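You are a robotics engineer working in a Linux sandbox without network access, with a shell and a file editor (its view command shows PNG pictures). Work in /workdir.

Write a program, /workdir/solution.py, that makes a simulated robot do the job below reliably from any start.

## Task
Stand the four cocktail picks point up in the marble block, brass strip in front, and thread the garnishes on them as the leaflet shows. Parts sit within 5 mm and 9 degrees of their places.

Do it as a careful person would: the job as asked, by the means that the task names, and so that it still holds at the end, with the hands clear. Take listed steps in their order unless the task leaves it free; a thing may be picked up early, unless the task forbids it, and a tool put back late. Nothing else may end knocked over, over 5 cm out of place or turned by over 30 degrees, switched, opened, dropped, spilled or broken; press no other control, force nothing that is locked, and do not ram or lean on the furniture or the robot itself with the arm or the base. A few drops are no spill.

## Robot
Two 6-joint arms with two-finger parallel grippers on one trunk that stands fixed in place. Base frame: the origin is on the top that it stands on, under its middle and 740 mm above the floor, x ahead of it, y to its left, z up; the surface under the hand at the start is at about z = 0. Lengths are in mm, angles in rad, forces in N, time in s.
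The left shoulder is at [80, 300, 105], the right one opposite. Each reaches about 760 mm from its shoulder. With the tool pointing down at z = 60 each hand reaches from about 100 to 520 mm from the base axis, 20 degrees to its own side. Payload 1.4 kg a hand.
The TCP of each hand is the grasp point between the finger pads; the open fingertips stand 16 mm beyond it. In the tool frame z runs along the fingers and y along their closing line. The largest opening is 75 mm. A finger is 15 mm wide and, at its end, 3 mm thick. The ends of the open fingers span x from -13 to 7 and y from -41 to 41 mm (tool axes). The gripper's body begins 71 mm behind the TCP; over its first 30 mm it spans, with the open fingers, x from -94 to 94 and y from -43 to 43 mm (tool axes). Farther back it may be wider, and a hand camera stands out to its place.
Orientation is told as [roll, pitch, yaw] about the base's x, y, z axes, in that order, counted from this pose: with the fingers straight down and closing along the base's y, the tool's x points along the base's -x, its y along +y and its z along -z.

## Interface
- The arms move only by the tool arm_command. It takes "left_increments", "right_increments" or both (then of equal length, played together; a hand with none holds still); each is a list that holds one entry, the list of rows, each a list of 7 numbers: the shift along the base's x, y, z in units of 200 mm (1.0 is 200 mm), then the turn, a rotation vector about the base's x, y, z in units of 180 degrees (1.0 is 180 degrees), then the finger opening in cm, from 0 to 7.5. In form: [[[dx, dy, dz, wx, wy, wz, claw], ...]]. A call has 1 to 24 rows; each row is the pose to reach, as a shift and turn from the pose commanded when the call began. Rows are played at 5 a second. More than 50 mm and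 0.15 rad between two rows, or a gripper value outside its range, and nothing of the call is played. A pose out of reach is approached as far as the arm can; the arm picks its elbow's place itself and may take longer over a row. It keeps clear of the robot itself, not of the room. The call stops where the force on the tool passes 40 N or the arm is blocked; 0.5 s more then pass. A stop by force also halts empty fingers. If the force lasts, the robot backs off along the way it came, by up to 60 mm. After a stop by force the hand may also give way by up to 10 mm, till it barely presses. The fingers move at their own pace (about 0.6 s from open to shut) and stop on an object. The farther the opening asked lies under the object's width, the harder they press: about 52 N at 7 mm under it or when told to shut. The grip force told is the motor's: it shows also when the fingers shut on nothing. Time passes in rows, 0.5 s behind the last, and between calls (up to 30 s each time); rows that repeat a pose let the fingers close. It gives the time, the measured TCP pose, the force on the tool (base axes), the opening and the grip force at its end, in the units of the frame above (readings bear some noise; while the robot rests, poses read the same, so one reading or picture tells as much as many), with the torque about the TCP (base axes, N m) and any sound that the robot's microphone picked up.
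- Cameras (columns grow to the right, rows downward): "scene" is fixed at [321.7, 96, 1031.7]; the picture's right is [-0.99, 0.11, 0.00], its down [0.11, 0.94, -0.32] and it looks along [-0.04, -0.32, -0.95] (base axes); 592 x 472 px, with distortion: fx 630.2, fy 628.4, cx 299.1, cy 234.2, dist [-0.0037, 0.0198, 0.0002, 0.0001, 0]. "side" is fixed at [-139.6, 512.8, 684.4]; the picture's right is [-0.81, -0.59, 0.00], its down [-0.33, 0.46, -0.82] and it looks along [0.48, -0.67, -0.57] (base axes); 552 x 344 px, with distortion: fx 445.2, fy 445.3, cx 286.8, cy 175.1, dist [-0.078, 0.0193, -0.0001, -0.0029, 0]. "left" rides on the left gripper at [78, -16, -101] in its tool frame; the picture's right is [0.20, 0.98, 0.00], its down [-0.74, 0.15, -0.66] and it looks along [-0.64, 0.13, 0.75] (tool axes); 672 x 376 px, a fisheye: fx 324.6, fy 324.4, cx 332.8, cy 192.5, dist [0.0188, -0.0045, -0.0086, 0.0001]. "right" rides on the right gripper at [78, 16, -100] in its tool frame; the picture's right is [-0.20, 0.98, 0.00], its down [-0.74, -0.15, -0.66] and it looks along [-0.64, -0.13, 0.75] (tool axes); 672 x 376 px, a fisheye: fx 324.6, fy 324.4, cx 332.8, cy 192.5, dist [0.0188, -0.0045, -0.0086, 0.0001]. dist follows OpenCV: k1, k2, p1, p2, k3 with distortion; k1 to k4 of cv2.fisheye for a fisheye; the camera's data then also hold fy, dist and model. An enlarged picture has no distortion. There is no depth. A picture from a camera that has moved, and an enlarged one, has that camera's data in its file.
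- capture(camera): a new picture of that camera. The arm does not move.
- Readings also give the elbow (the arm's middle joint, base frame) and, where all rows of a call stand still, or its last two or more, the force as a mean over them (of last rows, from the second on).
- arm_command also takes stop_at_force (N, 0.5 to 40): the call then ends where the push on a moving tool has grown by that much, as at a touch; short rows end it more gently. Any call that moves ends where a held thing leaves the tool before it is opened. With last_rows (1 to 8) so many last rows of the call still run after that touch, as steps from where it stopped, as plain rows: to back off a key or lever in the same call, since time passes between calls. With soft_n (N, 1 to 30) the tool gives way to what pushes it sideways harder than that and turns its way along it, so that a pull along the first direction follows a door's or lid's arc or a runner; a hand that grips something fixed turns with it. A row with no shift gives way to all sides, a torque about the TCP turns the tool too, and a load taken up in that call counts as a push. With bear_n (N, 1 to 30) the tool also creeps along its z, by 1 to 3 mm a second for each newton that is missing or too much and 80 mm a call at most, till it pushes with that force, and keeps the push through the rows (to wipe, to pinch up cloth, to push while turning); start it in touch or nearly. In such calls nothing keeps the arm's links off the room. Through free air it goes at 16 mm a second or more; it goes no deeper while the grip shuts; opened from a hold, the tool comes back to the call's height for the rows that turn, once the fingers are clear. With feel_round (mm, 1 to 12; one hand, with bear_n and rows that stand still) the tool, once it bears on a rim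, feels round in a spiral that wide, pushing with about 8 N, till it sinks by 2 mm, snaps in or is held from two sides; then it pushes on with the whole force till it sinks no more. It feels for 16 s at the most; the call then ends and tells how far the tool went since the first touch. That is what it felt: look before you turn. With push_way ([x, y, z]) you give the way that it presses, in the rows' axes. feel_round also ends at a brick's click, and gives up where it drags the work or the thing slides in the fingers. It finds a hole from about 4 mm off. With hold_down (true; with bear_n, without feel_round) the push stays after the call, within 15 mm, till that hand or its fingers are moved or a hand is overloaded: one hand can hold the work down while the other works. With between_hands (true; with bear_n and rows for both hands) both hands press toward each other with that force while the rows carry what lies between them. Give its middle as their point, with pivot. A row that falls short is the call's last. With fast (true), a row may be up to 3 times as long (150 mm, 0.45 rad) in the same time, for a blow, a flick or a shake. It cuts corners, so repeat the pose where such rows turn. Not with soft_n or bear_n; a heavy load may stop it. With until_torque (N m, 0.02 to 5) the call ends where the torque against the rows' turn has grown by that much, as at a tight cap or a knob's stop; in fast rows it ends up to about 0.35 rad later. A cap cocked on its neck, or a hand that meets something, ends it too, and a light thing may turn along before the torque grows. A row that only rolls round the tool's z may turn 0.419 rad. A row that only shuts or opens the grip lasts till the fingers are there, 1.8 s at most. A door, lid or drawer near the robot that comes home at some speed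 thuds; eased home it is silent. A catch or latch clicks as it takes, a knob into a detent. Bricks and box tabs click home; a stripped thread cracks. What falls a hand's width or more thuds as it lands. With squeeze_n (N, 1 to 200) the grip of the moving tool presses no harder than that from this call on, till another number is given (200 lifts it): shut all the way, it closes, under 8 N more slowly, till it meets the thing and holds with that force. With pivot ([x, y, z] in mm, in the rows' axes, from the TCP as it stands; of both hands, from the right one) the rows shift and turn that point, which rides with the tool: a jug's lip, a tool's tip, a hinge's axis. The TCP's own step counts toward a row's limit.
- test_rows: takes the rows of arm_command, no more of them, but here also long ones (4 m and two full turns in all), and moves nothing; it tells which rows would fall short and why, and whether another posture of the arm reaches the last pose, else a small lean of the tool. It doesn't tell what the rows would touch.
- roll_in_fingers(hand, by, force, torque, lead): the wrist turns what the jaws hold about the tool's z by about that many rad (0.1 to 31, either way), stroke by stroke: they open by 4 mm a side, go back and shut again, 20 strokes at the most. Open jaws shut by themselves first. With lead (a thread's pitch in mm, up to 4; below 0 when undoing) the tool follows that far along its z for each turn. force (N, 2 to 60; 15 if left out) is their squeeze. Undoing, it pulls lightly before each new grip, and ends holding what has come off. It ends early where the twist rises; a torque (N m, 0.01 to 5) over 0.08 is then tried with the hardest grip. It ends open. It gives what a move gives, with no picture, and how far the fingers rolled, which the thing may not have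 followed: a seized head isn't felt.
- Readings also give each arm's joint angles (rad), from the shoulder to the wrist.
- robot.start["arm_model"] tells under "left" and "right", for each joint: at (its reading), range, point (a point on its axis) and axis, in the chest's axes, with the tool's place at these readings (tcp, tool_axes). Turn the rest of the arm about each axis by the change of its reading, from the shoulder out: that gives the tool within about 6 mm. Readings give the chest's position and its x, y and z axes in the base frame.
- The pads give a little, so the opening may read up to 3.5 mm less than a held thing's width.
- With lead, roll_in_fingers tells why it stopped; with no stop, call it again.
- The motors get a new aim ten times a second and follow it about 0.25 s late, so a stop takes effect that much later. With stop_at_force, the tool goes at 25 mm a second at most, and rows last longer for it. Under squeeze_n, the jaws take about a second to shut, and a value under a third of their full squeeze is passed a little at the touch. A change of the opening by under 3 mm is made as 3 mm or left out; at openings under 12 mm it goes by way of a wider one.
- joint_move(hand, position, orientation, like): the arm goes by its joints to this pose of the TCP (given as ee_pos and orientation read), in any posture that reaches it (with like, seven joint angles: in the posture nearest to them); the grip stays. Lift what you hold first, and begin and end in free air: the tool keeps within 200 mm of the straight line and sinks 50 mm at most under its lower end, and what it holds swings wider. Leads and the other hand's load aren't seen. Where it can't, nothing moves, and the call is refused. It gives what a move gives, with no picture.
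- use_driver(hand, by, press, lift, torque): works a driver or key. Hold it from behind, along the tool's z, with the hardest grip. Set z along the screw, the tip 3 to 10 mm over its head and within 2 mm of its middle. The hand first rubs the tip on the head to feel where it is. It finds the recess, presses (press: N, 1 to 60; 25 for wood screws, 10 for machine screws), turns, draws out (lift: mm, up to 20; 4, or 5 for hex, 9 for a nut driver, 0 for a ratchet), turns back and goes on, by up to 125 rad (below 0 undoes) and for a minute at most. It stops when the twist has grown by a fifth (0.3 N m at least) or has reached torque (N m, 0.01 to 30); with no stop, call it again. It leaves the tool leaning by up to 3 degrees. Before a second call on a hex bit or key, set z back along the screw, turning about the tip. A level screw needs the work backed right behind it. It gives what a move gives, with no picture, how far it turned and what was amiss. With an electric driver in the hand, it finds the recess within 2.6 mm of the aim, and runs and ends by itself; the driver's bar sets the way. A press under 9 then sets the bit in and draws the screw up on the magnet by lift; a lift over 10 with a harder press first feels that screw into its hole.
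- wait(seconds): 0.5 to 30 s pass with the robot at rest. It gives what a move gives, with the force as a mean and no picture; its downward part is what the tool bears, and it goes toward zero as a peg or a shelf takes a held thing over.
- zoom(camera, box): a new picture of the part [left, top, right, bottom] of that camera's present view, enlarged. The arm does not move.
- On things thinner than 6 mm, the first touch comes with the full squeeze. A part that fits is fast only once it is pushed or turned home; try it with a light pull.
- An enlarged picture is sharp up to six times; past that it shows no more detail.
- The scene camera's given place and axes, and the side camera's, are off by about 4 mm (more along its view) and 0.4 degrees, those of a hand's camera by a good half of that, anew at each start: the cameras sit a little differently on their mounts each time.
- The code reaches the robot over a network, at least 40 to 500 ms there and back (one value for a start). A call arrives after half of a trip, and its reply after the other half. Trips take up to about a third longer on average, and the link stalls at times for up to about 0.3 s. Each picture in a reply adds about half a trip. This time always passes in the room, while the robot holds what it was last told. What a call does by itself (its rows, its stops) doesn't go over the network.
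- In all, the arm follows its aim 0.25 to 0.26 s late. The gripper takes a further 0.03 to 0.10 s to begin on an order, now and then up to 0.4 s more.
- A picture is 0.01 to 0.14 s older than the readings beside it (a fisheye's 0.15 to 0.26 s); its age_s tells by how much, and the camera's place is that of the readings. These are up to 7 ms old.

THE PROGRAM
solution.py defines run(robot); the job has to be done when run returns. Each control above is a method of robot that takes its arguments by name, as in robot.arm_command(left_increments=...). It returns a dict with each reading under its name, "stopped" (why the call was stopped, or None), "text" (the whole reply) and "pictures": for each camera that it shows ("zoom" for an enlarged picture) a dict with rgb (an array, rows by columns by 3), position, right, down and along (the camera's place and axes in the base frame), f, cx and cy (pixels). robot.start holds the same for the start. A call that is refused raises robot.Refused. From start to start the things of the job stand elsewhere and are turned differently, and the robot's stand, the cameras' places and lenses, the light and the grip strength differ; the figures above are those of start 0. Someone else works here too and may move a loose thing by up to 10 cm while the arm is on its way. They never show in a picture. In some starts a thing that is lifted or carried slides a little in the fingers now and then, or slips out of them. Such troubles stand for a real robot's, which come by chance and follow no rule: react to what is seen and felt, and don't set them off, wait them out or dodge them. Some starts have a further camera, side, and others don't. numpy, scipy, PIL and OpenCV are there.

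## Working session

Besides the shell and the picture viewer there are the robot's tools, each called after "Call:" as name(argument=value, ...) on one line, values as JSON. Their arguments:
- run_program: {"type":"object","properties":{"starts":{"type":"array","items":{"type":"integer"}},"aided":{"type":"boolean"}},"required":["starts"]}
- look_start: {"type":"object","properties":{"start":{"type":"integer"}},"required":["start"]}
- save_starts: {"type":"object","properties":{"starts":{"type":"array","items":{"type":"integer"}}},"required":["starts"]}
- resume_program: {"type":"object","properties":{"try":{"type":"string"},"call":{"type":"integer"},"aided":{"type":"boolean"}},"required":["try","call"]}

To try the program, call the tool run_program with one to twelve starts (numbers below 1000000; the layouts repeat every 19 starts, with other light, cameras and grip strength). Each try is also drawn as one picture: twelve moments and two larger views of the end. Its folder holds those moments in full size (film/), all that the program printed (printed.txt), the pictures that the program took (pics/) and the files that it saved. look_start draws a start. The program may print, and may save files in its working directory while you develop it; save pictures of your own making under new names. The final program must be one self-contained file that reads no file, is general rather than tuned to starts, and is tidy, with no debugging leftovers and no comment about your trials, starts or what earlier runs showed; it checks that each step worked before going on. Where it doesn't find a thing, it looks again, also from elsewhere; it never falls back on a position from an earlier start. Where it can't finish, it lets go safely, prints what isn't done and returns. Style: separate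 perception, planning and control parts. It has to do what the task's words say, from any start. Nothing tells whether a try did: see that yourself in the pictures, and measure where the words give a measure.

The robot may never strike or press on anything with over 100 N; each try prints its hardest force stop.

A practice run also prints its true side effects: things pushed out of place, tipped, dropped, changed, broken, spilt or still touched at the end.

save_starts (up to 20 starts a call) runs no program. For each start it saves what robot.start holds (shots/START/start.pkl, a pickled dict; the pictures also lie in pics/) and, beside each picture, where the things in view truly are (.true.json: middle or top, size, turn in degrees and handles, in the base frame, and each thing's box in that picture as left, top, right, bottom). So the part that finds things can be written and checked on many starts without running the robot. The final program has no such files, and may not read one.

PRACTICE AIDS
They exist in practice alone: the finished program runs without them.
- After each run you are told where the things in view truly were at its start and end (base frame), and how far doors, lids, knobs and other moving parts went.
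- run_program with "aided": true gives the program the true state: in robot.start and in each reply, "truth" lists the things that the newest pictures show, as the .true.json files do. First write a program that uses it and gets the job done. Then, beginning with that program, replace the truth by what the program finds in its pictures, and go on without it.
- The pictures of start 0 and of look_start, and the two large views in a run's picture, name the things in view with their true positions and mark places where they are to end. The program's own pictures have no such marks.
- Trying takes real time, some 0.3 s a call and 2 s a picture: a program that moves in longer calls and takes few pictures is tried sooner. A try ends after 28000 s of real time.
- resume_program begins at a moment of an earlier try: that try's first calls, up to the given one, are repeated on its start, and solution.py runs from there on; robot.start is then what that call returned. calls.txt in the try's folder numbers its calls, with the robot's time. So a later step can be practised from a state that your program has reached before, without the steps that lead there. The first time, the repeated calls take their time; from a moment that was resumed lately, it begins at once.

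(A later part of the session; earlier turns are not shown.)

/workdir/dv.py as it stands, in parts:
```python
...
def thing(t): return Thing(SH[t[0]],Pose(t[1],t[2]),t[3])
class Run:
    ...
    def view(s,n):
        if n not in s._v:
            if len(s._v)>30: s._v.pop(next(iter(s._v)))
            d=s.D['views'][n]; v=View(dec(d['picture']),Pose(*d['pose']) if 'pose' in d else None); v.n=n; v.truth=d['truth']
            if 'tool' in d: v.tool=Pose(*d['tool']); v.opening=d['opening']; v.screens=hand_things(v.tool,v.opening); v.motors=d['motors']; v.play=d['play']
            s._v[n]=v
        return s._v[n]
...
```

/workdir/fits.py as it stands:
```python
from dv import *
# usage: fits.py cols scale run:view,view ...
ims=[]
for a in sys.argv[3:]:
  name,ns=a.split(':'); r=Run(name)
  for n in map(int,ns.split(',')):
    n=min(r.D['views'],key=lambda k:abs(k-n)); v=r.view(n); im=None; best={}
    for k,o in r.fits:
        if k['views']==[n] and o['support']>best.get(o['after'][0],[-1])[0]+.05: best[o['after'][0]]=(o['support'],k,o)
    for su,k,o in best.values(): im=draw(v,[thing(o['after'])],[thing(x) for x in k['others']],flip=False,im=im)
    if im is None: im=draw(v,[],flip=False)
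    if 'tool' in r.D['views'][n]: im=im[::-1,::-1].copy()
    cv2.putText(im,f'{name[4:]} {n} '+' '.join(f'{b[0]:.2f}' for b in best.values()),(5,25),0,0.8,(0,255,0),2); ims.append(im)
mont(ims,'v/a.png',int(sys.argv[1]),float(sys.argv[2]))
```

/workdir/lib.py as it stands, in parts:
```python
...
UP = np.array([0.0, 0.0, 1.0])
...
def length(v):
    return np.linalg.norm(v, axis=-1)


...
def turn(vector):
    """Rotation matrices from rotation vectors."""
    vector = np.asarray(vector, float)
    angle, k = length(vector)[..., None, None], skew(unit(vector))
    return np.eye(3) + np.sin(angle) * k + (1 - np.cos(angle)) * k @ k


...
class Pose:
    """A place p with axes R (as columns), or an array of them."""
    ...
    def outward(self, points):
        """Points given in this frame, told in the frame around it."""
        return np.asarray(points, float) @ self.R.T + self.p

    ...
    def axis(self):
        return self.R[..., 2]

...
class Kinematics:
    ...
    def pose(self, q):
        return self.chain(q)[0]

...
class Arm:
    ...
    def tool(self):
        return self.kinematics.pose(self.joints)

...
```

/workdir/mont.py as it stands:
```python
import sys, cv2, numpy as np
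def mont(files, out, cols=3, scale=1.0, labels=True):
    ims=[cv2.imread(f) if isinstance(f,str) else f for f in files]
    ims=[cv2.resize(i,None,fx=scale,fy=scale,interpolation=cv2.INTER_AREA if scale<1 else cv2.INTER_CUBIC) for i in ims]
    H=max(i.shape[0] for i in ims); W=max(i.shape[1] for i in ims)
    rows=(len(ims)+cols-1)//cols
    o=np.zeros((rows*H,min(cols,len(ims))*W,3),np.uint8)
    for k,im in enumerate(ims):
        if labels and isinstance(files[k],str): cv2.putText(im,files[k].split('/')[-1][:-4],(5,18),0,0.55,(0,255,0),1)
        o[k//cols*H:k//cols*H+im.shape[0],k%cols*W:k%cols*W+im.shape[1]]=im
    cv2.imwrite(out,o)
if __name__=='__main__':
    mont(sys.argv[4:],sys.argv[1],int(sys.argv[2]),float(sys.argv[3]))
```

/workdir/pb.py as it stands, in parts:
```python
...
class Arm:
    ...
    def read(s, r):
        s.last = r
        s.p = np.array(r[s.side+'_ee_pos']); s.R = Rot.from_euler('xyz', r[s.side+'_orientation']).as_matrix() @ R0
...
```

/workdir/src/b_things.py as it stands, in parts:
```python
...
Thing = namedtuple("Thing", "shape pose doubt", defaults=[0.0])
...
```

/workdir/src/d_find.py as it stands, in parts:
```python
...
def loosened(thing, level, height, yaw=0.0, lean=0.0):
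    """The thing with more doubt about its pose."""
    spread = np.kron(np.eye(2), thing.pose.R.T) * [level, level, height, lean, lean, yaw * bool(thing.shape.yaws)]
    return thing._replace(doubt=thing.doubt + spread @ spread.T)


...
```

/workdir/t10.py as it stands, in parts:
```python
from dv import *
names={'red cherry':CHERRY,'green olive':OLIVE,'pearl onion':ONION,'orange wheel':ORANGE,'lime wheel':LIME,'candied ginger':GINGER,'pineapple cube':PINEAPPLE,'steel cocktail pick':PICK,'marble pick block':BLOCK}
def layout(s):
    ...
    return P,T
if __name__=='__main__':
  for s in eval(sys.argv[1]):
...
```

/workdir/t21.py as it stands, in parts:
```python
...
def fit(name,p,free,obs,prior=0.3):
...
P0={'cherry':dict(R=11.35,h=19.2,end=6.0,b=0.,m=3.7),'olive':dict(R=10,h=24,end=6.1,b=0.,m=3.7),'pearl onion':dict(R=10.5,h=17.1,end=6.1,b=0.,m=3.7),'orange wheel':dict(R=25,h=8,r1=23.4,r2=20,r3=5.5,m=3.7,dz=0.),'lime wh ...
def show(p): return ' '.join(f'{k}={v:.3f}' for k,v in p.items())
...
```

View /workdir/v/a.png

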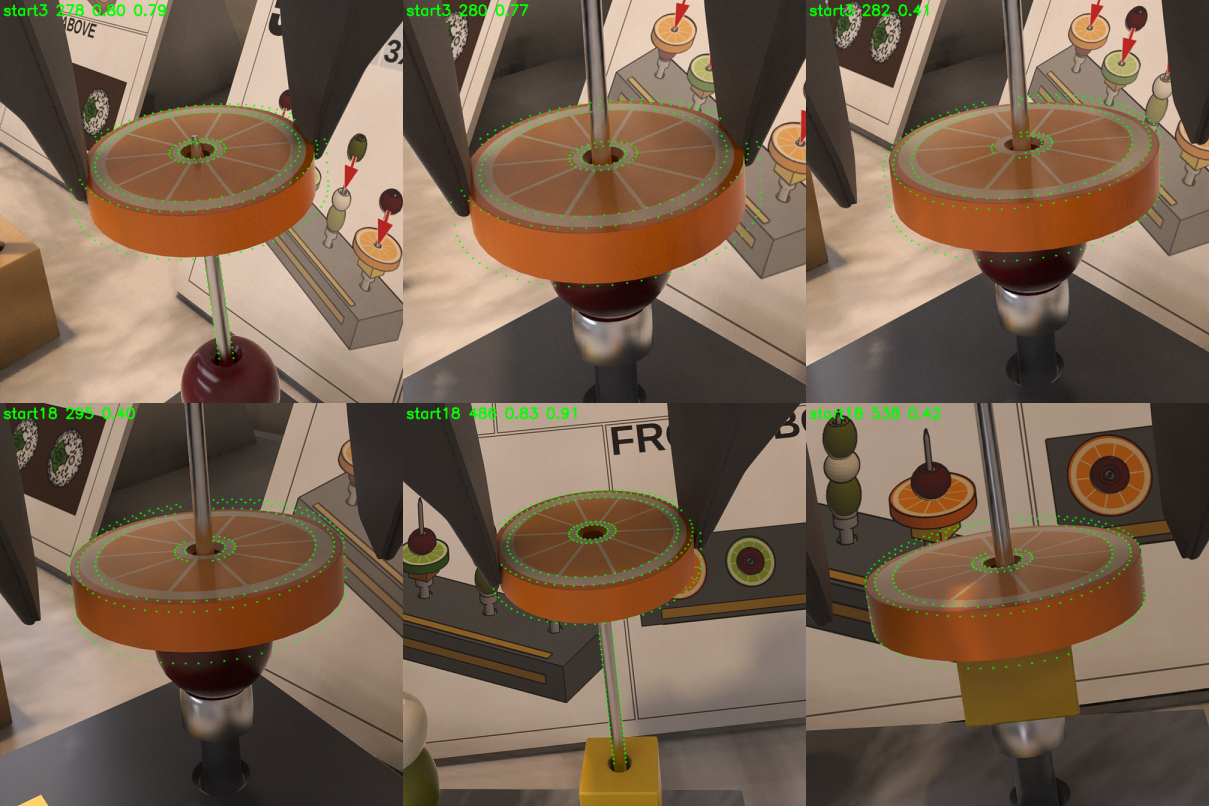

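```bash
cd /workdir && cat > dips.py <<'E'
import re,sys,glob
import numpy as np
for d in sorted(sum((glob.glob(f'runs/{a}*') for a in sys.argv[1:]),[])):
    L=open(d+'/notes.txt').read().split('\n'); out=[]
    for i,l in enumerate(L):
        if '== PUT' in l: out.append('| '+l.split('PUT ')[1][:3]+l.split()[-1])
        if re.match(r'\d+  dip',l):
            e=[float(x) for x in re.search(r'err \[([^\]]*)',l)[1].split()]
            out.append('ok' if e[2]<-7 and abs(e[0])<1.5 else f'X{e}')
        if 'squeeze_n' in l and "': 30" not in l: out.append('{'+' '.join(l.split()[-2:])+'}')
    print(d[5:],' '.join(out))
E
python3 dips.py 014; awk '$1>=465 && $1<=486' runs/014_start18/notes.txt | cut -c1-140 | awk '{k=$1 $3; if(k!=p || $2!="fit")print; p=k}'
```

```text
014_start1 | pic44 X[-1.0, 0.1, -6.8] | pic37 X[-2.1, 0.2, -9.8] | pic29 X[-1.8, -0.3, -9.2] | pic22 ok {20.3 5.5} | che22 ok {18.1 2.9} | can7 X[0.8, 0.6, -1.2] ok {18.4 2.5} | oli22 ok {19.4 6.8} | pin7 X[3.8, 1.0, -1.6] ok {46.2 7.9} | ora74 ok {37.2 5.6} | lim67 ok
014_start13 | pic43 ok | pic36 ok | pic28 ok | pic21 ok {21.8 3.4} | che13 ok {17.8 7.4} | can-2 ok {18.2 2.7} | oli13 ok {19.8 2.4} | pin-1 ok {44.9 6.0} | ora58 ok {38.6 4.5} | lim66 ok
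014_start18 | pic28 ok | pic28 X[-1.9, -0.0, -10.1] | pic21 ok | pic6 ok {20.2 5.7} | che6 ok {17.9 5.8} | can-9 ok {18.5 3.1} | oli6 ok {19.6 6.5} | pin-8 ok {46.1 3.4} | ora58 X[3.0, -1.7, 1.1] X[2.8, -2.2, 0.8] ok {37.6 5.0} | lim51 ok {20.2 7.5} | pea13 ok {45.9 2.9} | ora6 X[8.2, 0.2, 0.8] X[2.5, 0.1, -0.4] X[7.3, 0.9, 1.0] | ora6 ok {21.6 3.8} | che21 X[0.9, 0.4, -2.1] X[-1.5, -0.3, -5.0] {20.4 7.1} | che13 ok {17.3 4.4} | oli21 ok {21.1 4.2} | che6 ok
014_start2 | pic28 ok | pic20 ok | pic12 ok | pic5 ok {19.3 6.2} | che20 ok {17.9 6.5} | can6 ok {18.5 3.7} | oli13 ok {19.0 7.6} | pin6 ok {46.5 4.5} | ora5 X[5.3, 1.9, -0.6] ok {39.2 3.4} | lim73 ok
014_start3 | pic30 ok | pic23 ok | pic15 X[-1.8, -0.3, -10.0] | pic8 ok {19.0 8.3} | che8 ok {17.5 7.3} | can0 ok {18.4 3.8} | oli15 ok {19.4 6.9} | pin1 ok {44.0 6.6} | ora60 X[4.7, -2.7, 1.0] ok {46.6 2.6} | ora60 ok
014_start7 | pic42 ok | pic42 X[-1.5, -0.0, -8.3] | pic35 X[-1.7, -0.3, -9.9] | pic27 ok {21.7 2.8} | che72 X[-0.2, 0.4, -6.9] {17.8 6.2} | can-3 ok {18.5 2.6} | oli12 ok {19.2 6.0} | pin-3 ok {47.6 4.7} | ora65 ok {39.5 2.7} | lim72 ok
465  glide 1 True [ 285.5 -238.7   38.1] err [-1.   0.2 -0.5] F [-0.1, -0.4, -1.0] op 45.9
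466   fit check_hand orange wheel 0.85 [ 284.4 -238.7   37.7] d [-0.1  0.1  0.1] lean [ 1.5 -0.1]
466 == PUT orange wheel heading 6
467  glide 1 True [ 284.4 -238.7  149.8] err [ 0.5 -0.1 -2.7] F [-1.5, -0.7, -0.9] op 45.9
468  travel 1 None [ 430.1 -239.1  156.8] err [-0.1  0.2 -1.7] F [-4.0, -0.3, -1.4] op 45.9
469   fit check_hand orange wheel 0.82 [ 429.9 -238.8  155.1] d [-0.1  0.   0. ] lean [0.1 0. ]
469   fit check_seat pick 0.82 [ 430.  -238.9   11.1] d [0.1 0.3 0.3] lean [ 0.5 -0.2]
470  glide 1 True [ 431.  -239.2  137.1] err [-1.  -0.8 -1.6] F [1.6, 0.9, 1.8] op 45.9
470  settle 0 True [ 431.  -239.2  129.1] err [-1.  -0.8  6.4] F [1.6, 0.9, 1.8] op 45.9
471   fit check_hand orange wheel 0.83 [ 430.1 -240.1  135.6] d [-0.  0.  0.] lean [ 0.5 -0. ]
471   fit check_seat pick 0.88 [ 430.  -238.9   11.1] d [-0.   0.1  0. ] lean [ 0.4 -0.1]
472  settle 1 True [ 430.9 -239.   129.1] err [-0.3 -0.4  6. ] F [0.2, 0.7, -0.4] op 45.9
473  dip 1 None 119.11195268366785 err [8.2 0.2 0.8] F [-2.7, -0.3, 2.6] op 45.9
474   fit check_hand orange wheel 0.83 [ 439.1 -237.9  129.9] d [-0.  -0.   0.1] lean [ 0.  -0.2]
474   fit check_seat pick 0.86 [ 430.  -239.    11.1] d [ 0.  -0.1 -0. ] lean [0.6 0.4]
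475  glide 1 True [ 431.1 -238.1  137.1] err [ 1.3 -0.8 -6. ] F [3.7, 0.0, 0.7] op 45.9
476  settle 1 True [ 431.1 -238.1  129.1] err [-0.1 -0.3  1.9] F [2.4, 1.2, 1.1] op 45.9
477   fit check_hand orange wheel 0.84 [ 431.  -238.4  131.1] d [-0.   0.   0.1] lean [ 1.  -0.4]
477   fit check_seat pick 0.89 [ 430.1 -238.9   11. ] d [ 0.  0. -0.] lean [0.6 0.4]
477  settle 0 True [ 431.2 -237.9  129. ] err [-0.3 -0.4  2. ] F [2.4, 1.2, 1.1] op 45.9
478  dip 1 None 119.03585648536608 err [ 2.5  0.1 -0.4] F [-6.2, -0.5, 2.3] op 46.0
479   fit check_hand orange wheel 0.61 [ 433.6 -237.6  128.7] d [-0.  -0.   0.1] lean [ 0.6 -0.3]
479   fit check_seat pick 0.90 [ 430.1 -238.9   11. ] d [ 0.   0.1 -0. ] lean [0.7 0.8]
480  glide 1 True [ 431.4 -237.   137. ] err [-1.6  0.1 -4.8] F [-2.3, -0.6, -2.0] op 45.9
482  settle 2 True [ 431.4 -237.   129. ] err [0.2 0.6 3.9] F [0.6, 0.7, 0.2] op 45.9
483   fit check_hand orange wheel 0.83 [ 431.4 -236.5  133. ] d [-0.  -0.   0.1] lean [-0.   0.1]
483   fit check_seat pick 0.88 [ 430.  -238.9   11.1] d [-0.1 -0.   0.1] lean [0.4 0.1]
484  settle 1 True [ 430.7 -238.6  129.1] err [0.2 0.4 3.7] F [-1.0, -0.8, -0.5] op 45.9
485  dip 1 None 119.13277090972511 err [7.3 0.9 1. ] F [-3.1, -1.1, 2.3] op 45.9
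486   fit check_hand orange wheel 0.83 [ 437.9 -236.9  130.2] d [-0.  -0.   0.1] lean [-0.3  0.5]
486   fit check_seat pick 0.91 [ 430.  -238.8   11.1] d [ 0.   0.1 -0. ] lean [0.5 0.7]
486 SETBACK the orange wheel did not go in
```

```bash
cd /workdir && cat > bias.py <<'E'
from dv import *
import glob,os
TN={'cherry':'red cherry','olive':'green olive','pick':'steel cocktail pick'}
def near(T,name,p):
    c=[t for t in T or [] if t['name']==TN.get(name,name)]
    if not c: return None
    t=min(c,key=lambda t:length(np.array(t['centre'])-p)); return t if length(np.array(t['centre'])-p)<32 else None
if __name__=='__main__':
  A={}
  for d in sorted(sum((glob.glob(f'runs/{a}*') for a in sys.argv[1:]),[])):
    r=Run(os.path.basename(d)); dips={int(l.split()[0]):l for l in open(d+'/notes.txt') if l.split()[1:2]==['dip']}
    for n,l in dips.items():
        m=max(k for k in r.D['views'] if k<n); F=[(k,o) for k,o in r.fits if k['views']==[m] and k['by']=='check_seat']
        if not F or F[-1][1]['after'][0]!='pick': continue
        k,o=F[-1]; pk=thing(o['after']); h=thing(k['others'][0]); v=r.D['views'][m]; H=turn(Pose(*v['tool']).yaw*UP)
        hc,pc=h.pose.outward(h.shape.height/2*UP),pk.pose.outward(59*UP); th,tp=near(v['truth'],h.shape.name,hc),near(v['truth'],'pick',pc)
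        if th is None or tp is None: continue
        tr=(np.array(th['centre'])-tp['centre'])@H; es=(hc-pc)@H; e=l[l.index('err'):l.index(' F ')]
        A.setdefault(h.shape.name,[]).append((tr-es,f"{d[9:]} {n} true {tr[:2].round(1)} true-est {(tr-es).round(1)} tilt {tp['tilt']} estlean {((pk.pose.axis@H)[:2]*59).round(1)} op {v['opening']} {e}"))
  for k,a in A.items():
    print(k,np.mean([x[0] for x in a],0),np.std([x[0] for x in a],0))
    if os.environ.get('V'):
        for x in a: print('   ',x[1])
E
V=1 python3 bias.py 014
```

```text
candied ginger [-0.85 -0.03 -0.91] [1.05 0.63 0.37]
    start1 214 true [-2.   0.2] true-est [-1.9  0.7 -0.3] tilt 0 estlean [ 0.6 -0.3] op 18.1 err [ 0.8  0.6 -1.2]
    start1 218 true [-2.   0.2] true-est [-2.4  0.2 -0.7] tilt 0 estlean [ 0.9 -0.2] op 17.9 err [-1.4 -0.2 -8.9]
    start13 201 true [0. 0.] true-est [-1.  -0.3 -0.7] tilt 0 estlean [ 0.5 -0.2] op 17.8 err [ 0.2  1.  -8.5]
    start18 194 true [0. 0.] true-est [-0.2  0.5 -1.5] tilt 0 estlean [ 0.5 -0.3] op 17.9 err [ -0.   -0.  -11.6]
    start2 192 true [-1.   0.1] true-est [-1.1  0.4 -1.3] tilt 0 estlean [ 0.2 -0.2] op 17.9 err [  1.4   0.2 -12.3]
    start3 202 true [0. 0.] true-est [-0.4 -1.  -1.1] tilt 0 estlean [ 0.5 -0. ] op 17.5 err [-0.5 -0.3 -9.7]
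    start7 195 true [ 2.1 -0.9] true-est [ 1.1 -0.8 -0.9] tilt 0 estlean [0.9 0. ] op 17.8 err [ 0.4  0.1 -9.5]
olive [ 0.01  0.06 -1.27] [0.88 0.33 0.69]
    start1 244 true [-1.3 -0.6] true-est [-1.2  0.6 -0.2] tilt 0 estlean [ 0.7 -0.4] op 18.4 err [ 0.9 -0.1 -9.3]
    start13 225 true [0. 0.] true-est [ 0.1  0.2 -1.2] tilt 0 estlean [ 0.6 -0.3] op 18.2 err [  1.1   0.3 -10.4]
    start18 220 true [0. 0.] true-est [ 0.6  0.3 -1.5] tilt 0 estlean [ 0.5 -0.3] op 18.5 err [  0.6   0.7 -10.6]
    start18 655 true [ 0.9 -0.4] true-est [ 1.5 -0.1 -1.4] tilt 0 estlean [ 0.2 -0. ] op 17.3 err [ 0.8 -0.2 -9.3]
    start2 217 true [-1.   0.2] true-est [-0.7  0.2 -0.8] tilt 0 estlean [ 0.3 -0.3] op 18.5 err [ -0.6   0.4 -10.3]
    start3 225 true [-1.2 -0.7] true-est [-0.8 -0.5 -1.1] tilt 0 estlean [-0.3  0.2] op 18.4 err [  0.4   0.2 -10.5]
    start7 225 true [-0.2 -1. ] true-est [ 0.5 -0.3 -2.6] tilt 0 estlean [ 0.2 -0.4] op 18.5 err [  0.5   0.3 -10.9]
pineapple cube [-1.89  0.23 -0.19] [1.22 0.25 0.78]
    start1 271 true [-5.   0.6] true-est [-3.7  0.3  1. ] tilt 0 estlean [ 0. -0.] op 19.4 err [ 3.8  1.  -1.6]
    start1 282 true [-3.7  2.5] true-est [-3.3  0.3  0.5] tilt 0 estlean [0.2 0. ] op 19.4 err [  0.9   1.  -11.6]
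    start13 248 true [0. 0.] true-est [-0.4  0.5  0.5] tilt 0 estlean [ 0.9 -0.1] op 19.8 err [  0.8   0.2 -10.3]
    start18 248 true [-1.1  0.8] true-est [-0.9  0.4 -0.7] tilt 0 estlean [ 0.6 -0.1] op 19.6 err [ -0.2   0.3 -10.1]
    start2 242 true [-0.1 -1. ] true-est [-0.8  0.1 -1.2] tilt 0 estlean [ 0.8 -0.2] op 19.3 err [  0.3   0.4 -11.7]
    start3 247 true [-2.  1.] true-est [-1.7  0.3 -0.4] tilt 0 estlean [-0.1  0.2] op 19.4 err [ -0.6   0.7 -13.1]
    start7 250 true [-1.9 -1.1] true-est [-2.4 -0.3 -1. ] tilt 0 estlean [0.3 0.3] op 19.2 err [ -0.3   0.9 -11.4]
orange wheel [ 2.57  0.3  -1.51] [1.76 0.6  0.88]
    start1 307 true [1.  0.3] true-est [ 0.3  1.6 -0.4] tilt 0 estlean [ 0.4 -1. ] op 46.0 err [ -0.6   0.2 -10. ]
    start13 273 true [1.7 1. ] true-est [ 1.3  1.  -0.1] tilt 0 estlean [ 0.3 -0.5] op 44.9 err [  0.7   0.3 -10.7]
    start18 271 true [ 3.6 -0.1] true-est [ 4.   0.7 -2.2] tilt 0 estlean [ 0.2 -0.4] op 46.1 err [ 3.  -1.7  1.1]
    start18 277 true [ 4.1 -1. ] true-est [ 4.   0.4 -2.6] tilt 1 estlean [ 0.1 -0.6] op 46.1 err [ 2.8 -2.2  0.8]
    start18 290 true [ 3.8 -2.3] true-est [ 4.5  0.  -2.1] tilt 0 estlean [-0.2 -1.2] op 46.1 err [ 0.2 -0.4 -9.2]
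    start18 473 true [ 2.9 -1.3] true-est [ 3.3 -0.2 -2.4] tilt 0 estlean [ 0.4 -0.1] op 45.9 err [8.2 0.2 0.8]
    start18 478 true [0. 0.] true-est [-0.4  0.  -2. ] tilt 4 estlean [0.6 0.5] op 45.9 err [ 2.5  0.1 -0.4]
    start18 485 true [5.2 1.5] true-est [ 3.9 -0.7 -1.8] tilt 0 estlean [0.4 0.1] op 45.9 err [7.3 0.9 1. ]
    start18 533 true [ 7.  -0.7] true-est [ 5.6 -0.8 -2.2] tilt 4 estlean [1.1 0.5] op 45.9 err [ -0.5  -0.3 -11.1]
    start2 263 true [ 3.  -0.3] true-est [ 1.7  0.  -1.9] tilt 0 estlean [ 1.3 -0.5] op 46.5 err [ 5.3  1.9 -0.6]
    start2 271 true [3.2 2.7] true-est [ 2.1  0.7 -1. ] tilt 0 estlean [ 1.3 -0.2] op 46.5 err [ -0.4  -0.2 -10.6]
    start3 269 true [ 3.6 -0.2] true-est [ 4.1  0.1 -2.2] tilt 0 estlean [-0.3 -0.3] op 44.2 err [ 4.7 -2.7  1. ]
    start3 277 true [ 1.9 -1.2] true-est [ 3.   0.2 -1.2] tilt 0 estlean [-0.3 -0.3] op 44.2 err [ -0.1   0.6 -10.1]
    start3 340 true [ 0.5 -0.9] true-est [1.  0.5 0.3] tilt 3 estlean [ 0.7 -1.7] op 46.6 err [  0.1   0.4 -10.6]
    start7 274 true [0.9 0.4] true-est [ 0.2  0.9 -0.8] tilt 0 estlean [ 0.5 -1. ] op 47.6 err [  0.2   0.9 -10.4]
lime wheel [ 1.99  0.7  -1.87] [1.04 0.24 0.94]
    start1 333 true [4.1 0.7] true-est [ 3.2  0.6 -2.3] tilt 0 estlean [ 0.3 -1.2] op 37.2 err [  0.5   0.1 -11. ]
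    start13 305 true [1.8 0.8] true-est [ 2.8  0.8 -3.2] tilt 0 estlean [-0.3 -0.2] op 38.6 err [-0.   0.1 -8.7]
    start18 352 true [1.6 1.3] true-est [ 2.2  0.8 -2.1] tilt 0 estlean [ 0.  -0.2] op 37.7 err [ 1.1 -0.3 -7.9]
    start2 295 true [1.  0.3] true-est [ 1.4  0.3 -1.3] tilt 0 estlean [ 0.3 -0.4] op 39.2 err [ 0.4 -1.2 -9.9]
    start7 307 true [0.6 1.3] true-est [ 0.3  1.  -0.4] tilt 0 estlean [ 0.3 -0.9] op 37.1 err [ 0.6 -0.9 -9.7]
pearl onion [ 1.17 -0.01 -0.78] [0. 0. 0.]
    start18 451 true [ 1.9 -0.5] true-est [ 1.2 -0.  -0.8] tilt 0 estlean [ 0.3 -0.2] op 20.2 err [ 0.   0.  -9.1]
cherry [-0.84  0.45 -0.35] [2.01 0.34 0.23]
    start18 603 true [-0.6  1.3] true-est [-2.3  1.  -0.3] tilt 6 estlean [1.2 1.5] op 21.6 err [ 0.9  0.4 -2.1]
    start18 609 true [-3.4  2.4] true-est [-3.2  0.3 -0.3] tilt 6 estlean [1.6 1.6] op 21.6 err [-1.5 -0.3 -5. ]
    start18 631 true [0. 0.] true-est [ 0.4  0.4 -0.7] tilt 0 estlean [ 0.4 -0.3] op 20.4 err [ -0.1  -0.4 -11.6]
    start18 677 true [3.1 0.7] true-est [ 1.8  0.1 -0.1] tilt 4 estlean [2.  0.8] op 21.1 err [ -0.8  -0.4 -11. ]
```

```bash
cd /workdir && cat > t26.py <<'E'
from t21 import *
import glob,os
def collect(pat):
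    A={}
    for d in sorted(glob.glob(f'runs/{pat}*')):
        r=Run(os.path.basename(d)); F=r.fits
        for i in range(len(F)-3):
            if [F[i+j][0]['by'] for j in range(3)]==['remeasure','remeasure','check_hand'] and F[i][0]['before'][0]!='pick':
                ob=lambda j:(r.view(F[j][0]['views'][0]),thing(F[j][1]['after']),[thing(x) for x in F[j][0]['others']])
                A.setdefault(F[i][0]['before'][0],[]).append((d[9:],thing(F[i][0]['before']),ob(i),ob(i+1),ob(i+2),ob(i+4)))
    return A
if __name__=='__main__':
  A=collect('014'); P0['lime wheel'].update(r1=19.3,r2=16); P0['olive'].update(b=1,h=24.2)
  for name in list(A)[int(sys.argv[1])::2]:
    L=A[name]; O=[(v,loosened(t._replace(doubt=0),3,3,0.03,0.003),o) for x in L for v,t,o in x[2:4]]
    p,T,tr,res=fit(name,P0[name],[k for k in P0[name] if k!='R'],O)
    dep=np.array([(t.pose.p-L[i//2][1].pose.p)[2]/(t.pose.p-O[i][0].pose.p)[2] for i,t in enumerate(T)]).reshape(-1,2)
    print(name,show(p),tr.mean().round(2),res.mean().round(3),'model too large %',(100*dep.mean(0)),100*dep.std(0),flush=True)
    for i,x in enumerate(L):
        v,t,o=x[4]; b=T[2*i+1]; H=t.pose.R
        t=Thing(t.shape,Pose(b.pose.p+H[:,1]*((t.pose.p-b.pose.p)@H[:,1]),H),np.diag([0.3,1,0.05,.01,.01,.02*bool(t.shape.yaws)])**2)
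        q,U,tr,res=fit(name,dict(p,sx=1,sy=min(1,(v.opening+.5)/t.shape.width),sz=1),['sx','sy','sz'],[(v,t,o)]); print('   ',x[0],v.n,v.opening,round(v.opening/2/p['R'],3),show({k:q[k] for k in ('sx','sy','sz')}),tr,res,(U[0].pose.p-b.pose.p)@H)
E
export OMP_NUM_THREADS=1; (python3 t26.py 0 > /tmp/a.txt 2>&1 & python3 t26.py 1 > /tmp/b.txt 2>&1; wait); cat /tmp/a.txt /tmp/b.txt
```

```text
cherry R=11.350 h=19.374 end=6.090 b=0.081 m=3.745 0.92 0.071 model too large % [ 0.09 -0.08] [0.52 0.6 ]
    start1 180 20.3 0.894 sx=0.880 sy=0.936 sz=1.029 [0.84] [0.13] [0.12 1.   0.01]
    start13 154 21.8 0.96 sx=0.957 sy=0.979 sz=1.008 [0.9] [0.07] [0.05 0.29 0.  ]
    start18 159 20.2 0.89 sx=0.973 sy=0.951 sz=1.004 [0.86] [0.08] [-0.    0.43 -0.  ]
    start18 587 21.6 0.952 sx=1.003 sy=0.967 sz=0.993 [0.93] [0.06] [0.  0.3 0. ]
    start18 623 20.4 0.899 sx=0.902 sy=0.942 sz=1.020 [0.87] [0.11] [ 0.13 -0.12  0.01]
    start18 669 21.1 0.93 sx=0.968 sy=0.953 sz=1.003 [0.84] [0.11] [0.04 1.03 0.  ]
    start2 160 19.3 0.85 sx=0.834 sy=0.929 sz=1.041 [0.8] [0.13] [0.12 0.93 0.01]
    start3 167 19.0 0.837 sx=1.055 sy=0.932 sz=0.982 [0.85] [0.11] [-0.1   0.52 -0.  ]
    start7 160 21.7 0.956 sx=0.923 sy=0.975 sz=1.019 [0.85] [0.09] [0.08 1.2  0.  ]
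olive R=10.000 h=24.309 end=6.211 b=0.820 m=3.751 0.88 0.086 model too large % [-0.12 -1.11] [0.85 1.57]
    start1 234 18.4 0.92 sx=0.961 sy=0.964 sz=1.011 [0.8] [0.13] [0.1  1.3  0.01]
    start13 215 18.2 0.91 sx=1.001 sy=0.972 sz=0.996 [0.89] [0.09] [-0.05  0.03 -0.  ]
    start18 211 18.5 0.925 sx=0.981 sy=0.960 sz=1.018 [0.8] [0.11] [0.09 0.28 0.  ]
    start18 644 17.3 0.865 sx=0.962 sy=0.946 sz=1.015 [0.78] [0.11] [0.07 0.9  0.  ]
    start2 207 18.5 0.925 sx=0.983 sy=0.956 sz=1.024 [0.83] [0.1] [0.1  0.92 0.  ]
    start3 215 18.4 0.92 sx=0.981 sy=0.965 sz=1.003 [0.83] [0.08] [ 0.01 -0.16  0.  ]
    start7 213 18.5 0.925 sx=1.011 sy=0.955 sz=1.020 [0.75] [0.14] [0.09 0.57 0.  ]
orange wheel R=25.000 h=7.900 r1=23.286 r2=20.033 r3=5.550 m=3.737 dz=0.111 0.88 0.085 model too large % [-0.12 -0.87] [0.65 0.89]
    start1 296 46.2 0.924 sx=1.011 sy=0.939 sz=0.977 [0.87] [0.08] [-0.08  0.68 -0.  ]
    start13 264 44.9 0.898 sx=0.984 sy=0.915 sz=1.058 [0.84] [0.1] [0.13 0.47 0.01]
    start18 262 46.1 0.922 sx=0.992 sy=0.941 sz=1.146 [0.76] [0.07] [0.01 1.07 0.  ]
    start18 464 45.9 0.918 sx=0.990 sy=0.940 sz=1.134 [0.8] [0.07] [0.02 1.1  0.  ]
    start2 255 46.5 0.93 sx=0.997 sy=0.957 sz=1.005 [0.88] [0.05] [0.01 0.49 0.  ]
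    start3 261 44.0 0.88 sx=0.984 sy=0.921 sz=1.083 [0.78] [0.14] [0.14 0.87 0.01]
    start3 327 46.6 0.932 sx=0.996 sy=0.973 sz=0.996 [0.9] [0.05] [-0.05  0.55 -0.  ]
    start7 264 47.6 0.952 sx=0.992 sy=0.960 sz=1.038 [0.85] [0.08] [0.08 0.59 0.  ]
pearl onion R=10.500 h=17.346 end=6.105 b=0.387 m=3.725 0.92 0.06 model too large % [ 0.56 -0.2 ] [0. 0.]
    start18 440 20.2 0.962 sx=0.977 sy=1.003 sz=1.006 [0.93] [0.06] [0.06 0.73 0.  ]
candied ginger R=9.000 h=12.815 m=3.052 0.85 0.095 model too large % [ 0.06 -0.34] [0.61 0.62]
    start1 205 18.1 1.006 sx=0.907 sy=0.992 sz=1.068 [0.65] [0.15] [0.12 2.02 0.01]
    start13 180 17.8 0.989 sx=1.031 sy=1.003 sz=1.004 [0.78] [0.13] [0.11 0.21 0.01]
    start18 184 17.9 0.994 sx=0.973 sy=1.009 sz=1.030 [0.8] [0.08] [0.02 0.9  0.  ]
    start2 184 17.9 0.994 sx=1.008 sy=1.005 sz=0.990 [0.79] [0.12] [-0.14  0.1  -0.01]
    start3 192 17.5 0.972 sx=0.937 sy=0.999 sz=1.084 [0.74] [0.16] [0.2  1.23 0.01]
    start7 185 17.8 0.989 sx=0.996 sy=0.977 sz=1.105 [0.86] [0.07] [ 0.05 -0.39  0.  ]
pineapple cube R=10.000 h=18.009 m=3.113 0.83 0.116 model too large % [ 0.21 -0.07] [0.5  0.62]
    start1 260 19.4 0.97 sx=0.971 sy=0.974 sz=1.060 [0.77] [0.14] [0.17 0.28 0.01]
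    start13 239 19.8 0.99 sx=0.981 sy=0.995 sz=1.039 [0.87] [0.09] [0.09 0.1  0.  ]
    start18 239 19.6 0.98 sx=1.015 sy=0.947 sz=1.096 [0.67] [0.16] [0.04 0.77 0.  ]
    start2 232 19.0 0.95 sx=0.996 sy=0.950 sz=1.021 [0.76] [0.14] [ 0.05 -0.15  0.  ]
    start3 238 19.4 0.97 sx=1.006 sy=0.969 sz=1.026 [0.88] [0.07] [-0.07  0.12 -0.  ]
    start7 239 19.2 0.96 sx=0.958 sy=0.977 sz=1.031 [0.86] [0.08] [-0.02  0.65 -0.  ]
lime wheel R=21.000 h=8.038 r1=19.581 r2=16.905 r3=3.748 m=3.747 dz=0.069 0.88 0.093 model too large % [-0.67 -1.24] [0.26 0.48]
    start1 321 37.2 0.886 sx=0.984 sy=0.908 sz=1.055 [0.81] [0.12] [0.12 0.15 0.01]
    start13 295 38.6 0.919 sx=1.035 sy=0.908 sz=1.145 [0.32] [0.24] [-0.   -2.78 -0.  ]
    start18 343 37.6 0.895 sx=0.985 sy=0.912 sz=1.034 [0.89] [0.07] [0.09 0.51 0.  ]
    start2 284 39.2 0.933 sx=0.990 sy=0.971 sz=0.907 [0.74] [0.15] [-0.06  0.93 -0.  ]
    start7 296 39.5 0.94 sx=1.017 sy=0.935 sz=1.147 [0.52] [0.23] [0.01 0.18 0.  ]
```

```bash
cd /workdir && awk '$1>=600 && $1<=615' runs/014_start18/notes.txt | cut -c1-140; python3 fits.py 4 0.55 014_start18:604,610,612,614
```

```text
602  settle 3 True [461.8 -50.7 129.3] err [-0.3  0.5 -0.6] F [-0.6, -0.1, -0.4] op 21.6
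603  dip 1 None 119.34986930497575 err [ 0.9  0.4 -2.1] F [-0.6, -1.8, 2.0] op 21.6
604   fit check_hand cherry 0.71 [462.7 -49.9 127.2] d [ 0.1 -0.  -0.1] lean [ 0.5 -0.5]
604   fit check_hand cherry 0.81 [463.8 -49.5 127.1] d [ 1.3 -0.1 -0.2] lean [-4.8 -0.6]
604   fit check_seat pick 0.71 [460.7 -54.5  11.3] d [ 0.  -0.1 -0.1] lean [1.3 1.7]
605  glide 1 True [462.  -50.3 137.2] err [-1.2  0.3 -0.3] F [-4.2, -2.3, -3.6] op 21.6
605  settle 0 True [462.  -50.3 129.2] err [-1.2  0.3  7.7] F [-4.2, -2.3, -3.6] op 21.6
606   fit check_hand cherry 0.80 [461.1 -50.3 136.9] d [ 0.3 -0.  -0. ] lean [-1.8  0. ]
606   fit check_hand cherry 0.84 [461.7 -50.2 136.8] d [ 1.  -0.1 -0.1] lean [-3.8 -0. ]
606   fit check_seat pick 0.71 [460.8 -54.4  11.3] d [0.1 0.1 0. ] lean [1.6 1.6]
608  settle 2 True [462.7 -50.3 129.2] err [-0.3 -0.2  8.4] F [-1.5, -0.5, -0.6] op 21.6
609  dip 1 None 119.23277617347301 err [-1.5 -0.3 -5. ] F [-1.4, -1.3, 0.7] op 21.6
610   fit check_hand cherry 0.75 [461.7 -51.  124.1] d [ 0.3 -0.  -0.1] lean [-0.9  0.6]
610   fit check_hand cherry 0.87 [462.6 -50.7 124.1] d [ 1.2 -0.  -0.1] lean [-5.3  0.5]
610   fit check_seat pick 0.75 [460.8 -54.4  11.2] d [ 0.1  0.  -0.1] lean [1.7 1.5]
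611  glide 1 True [462.1 -52.   84.5] err [-6.5  0.7  0.7] F [-4.9, -2.1, -1.3] op 21.6
612   fit check_hand cherry 0.79 [455.6 -53.6  85.3] d [-0.2  0.1  0.1] lean [ 0.4 -0.1]
612   fit check_hand cherry 0.77 [456.8 -53.3  84.6] d [ 1.1 -0.1 -0.6] lean [-0.9 -0.1]
613  fingers (np.float64(34.7),) {} -> 34.6 0.0
614   fit remeasure cherry 0.73 [456.3 -51.2  80.3] d [-5.2  2.8 -2.2] lean [-0.  0.]
614 == TAKE cherry [ 234.5 -186.3    8.4] tilt 29 heading 67
615  glide 1 True [455.1 -53.3 148.5] err [-1.7 -1.2 -4.4] F [-6.1, -4.0, -4.9] op 34.6
```

View /workdir/v/a.png

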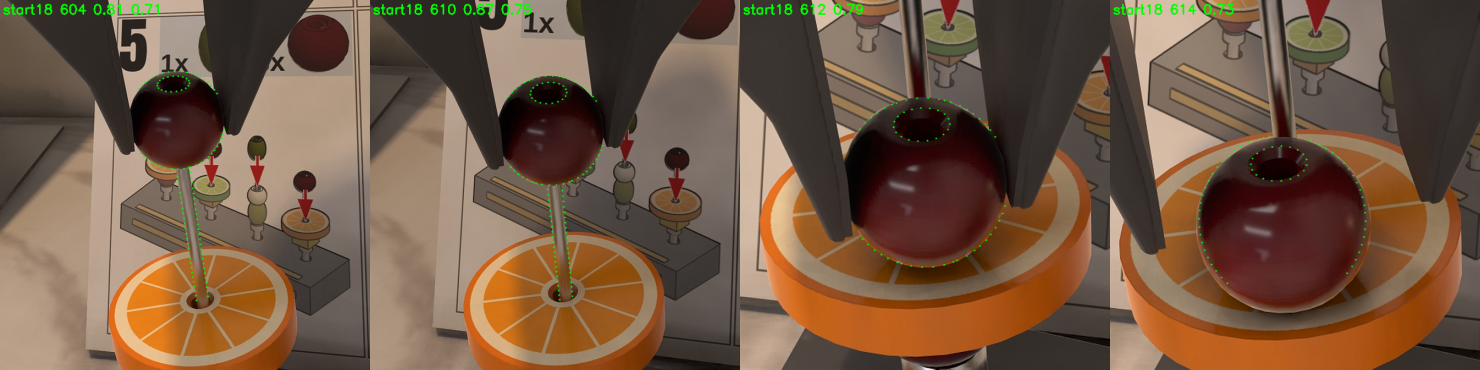

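```bash
cd /workdir && cat > t27.py <<'E'
from t26 import *
from bias import near
A=collect('014')
for name,L in A.items():
    o=[]
    for x in L:
        (v0,t0,_),(v1,t1,_)=x[3],x[4]; H=turn(v1.tool.yaw*UP); c=t0.pose.outward(t0.shape.height/2*UP)
        a,b=near(v0.truth,name,c),near(v1.truth,name,c)
        if a and b: o.append(f"{((np.array(b['centre'])-a['centre'])@H).round(1)[[0,2]]}{b['tilt']} e{((t1.pose.p-t0.pose.p)@H).round(1)[[0,2]]}")
    print(name,' | '.join(o))
E
python3 t27.py; awk '$1>=256 && $1<=272' runs/014_start1/notes.txt | cut -c1-140;  python3 fits.py 4 0.55 014_start1:257,260,262,265
```

```text
cherry [0. 0.]0 e[ 0.2 -0.1] | [0.9 0. ]0 e[0.3 0.3] | [-0.  0.]0 e[0.1 0. ]
candied ginger [0.1 0. ]0 e[0.6 0.5] | [1. 0.]0 e[0.1 0. ] | [-0.2  0. ]0 e[0.2 0.2] | [0. 0.]0 e[-0.1 -0.1] | [-0.  0.]0 e[0.7 0.7] | [1. 0.]0 e[0.5 1.1]
olive [-0.3  0. ]0 e[0.1 0.3] | [0. 0.]0 e[-0.2 -0. ] | [-0.4  0. ]0 e[0.2 0.3] | [0. 0.]1 e[0.1 0.3] | [-0.3  0. ]0 e[0.3 0.4] | [0.3 0. ]0 e[-0.   0.1] | [0. 0.]0 e[0.2 0.4]
pineapple cube [0. 1.]2 e[0.7 0.7] | [0.1 0. ]1 e[0.6 0.5] | [1. 1.]1 e[1.2 1.2] | [0. 0.]0 e[0.3 0.3] | [0. 0.]2 e[0.3 0.3] | [-0.  0.]2 e[0.5 0.5]
orange wheel [0. 0.]0 e[-0.2 -0.1] | [0. 0.]0 e[0.2 0.4] | [2.8 0. ]0 e[0.6 0.8] | [3.2 0. ]0 e[0.6 0.8] | [0. 0.]0 e[-0.2  0.1] | [0. 0.]0 e[0.3 0.5] | [0. 0.]0 e[-0.3  0.1] | [0. 0.]0 e[0.3 0.2]
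lime wheel [2.2 0. ]0 e[0.4 0.3] | [6. 0.]1 e[1.6 1.5] | [0. 0.]0 e[0.1 0.2] | [0.2 0. ]0 e[-0.6 -0.4] | [4.4 0. ]0 e[0.9 0.8]
pearl onion [0. 0.]0 e[0.1 0.1]
258  settle 4 True [190.   48.2   8.2] err [ 0.4 -0.3 -0.3] F [-3.6, -2.9, 0.1] op 32.5
259  fingers (0,) {'squeeze_n': 4} -> 19.4 6.8
260   fit check_hand pineapple cube 0.78 [189.7  50.4   5.3] d [0.7 0.4 0.7] lean [0.2 1. ]
260   fit check_hand pineapple cube 0.85 [189.7  51.5   5. ] d [1.8 0.3 0.4] lean [-0.1  0.6]
261  glide 1 True [189.7  51.5  33. ] err [-0.3  0.1  0.3] F [0.4, -0.4, -1.9] op 19.4
262   fit check_hand pineapple cube 0.86 [189.6  51.1  33.3] d [-0.1 -0.   0. ] lean [0.1 0.7]
262   fit check_hand pineapple cube 0.86 [189.6  51.1  33.3] d [-0.1 -0.   0. ] lean [-0.   0.8]
262 == PUT pineapple cube heading 7
263  glide 1 True [189.6  51.1 146.3] err [ 0.7 -0.6 -1. ] F [-1.5, -5.7, -3.7] op 19.4
264  travel 1 None [ 421.4 -151.9  150.6] err [ 0.3 -0.  -1.7] F [-1.2, -0.3, -0.7] op 19.4
265   fit check_hand pineapple cube 0.86 [ 421.7 -152.   148.8] d [ 0.  -0.1 -0.1] lean [0.  0.2]
265   fit check_hand pineapple cube 0.88 [ 421.8 -152.   148.7] d [ 0.2 -0.1 -0.2] lean [-0.1  0.3]
265   fit check_seat pick 0.75 [ 420.8 -151.6    4.5] d [-0.4  0.  -0.1] lean [-0.2  0. ]
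266  glide 1 True [ 420.5 -151.6  130.5] err [-1.3 -1.1 -1.5] F [1.9, 1.9, 1.2] op 19.4
267  settle 1 True [ 420.5 -151.6  122.5] err [-1.1  0.2  6.1] F [-2.0, -0.1, -1.5] op 19.4
268   fit check_hand pineapple cube 0.88 [ 419.3 -151.5  128.6] d [-0. -0. -0.] lean [ 0.5 -0.1]
268   fit check_hand pineapple cube 0.88 [ 419.3 -151.5  128.6] d [ 0.  -0.1 -0.1] lean [ 0.4 -0. ]
268   fit check_seat pick 0.80 [ 420.6 -151.7    4.6] d [-0.2 -0.1  0.1] lean [ 0. -0.]
270  settle 2 True [ 420.6 -151.7  122.6] err [-0.6 -0.4  6.2] F [-1.0, 0.3, -0.3] op 19.4
271  dip 1 None 112.61804202720742 err [ 3.8  1.  -1.6] F [-1.3, -0.5, 1.5] op 19.4
272   fit check_hand pineapple cube 0.84 [ 424.4 -150.2  121.2] d [0.1 0.  0.2] lean [0.9 0.3]
272   fit check_hand pineapple cube 0.87 [ 424.6 -150.1  121.2] d [0.3 0.1 0.2] lean [0.7 0.2]
272   fit check_seat pick 0.81 [ 420.7 -151.6    4.6] d [0.1 0.  0. ] lean [0.1 0.7]
```

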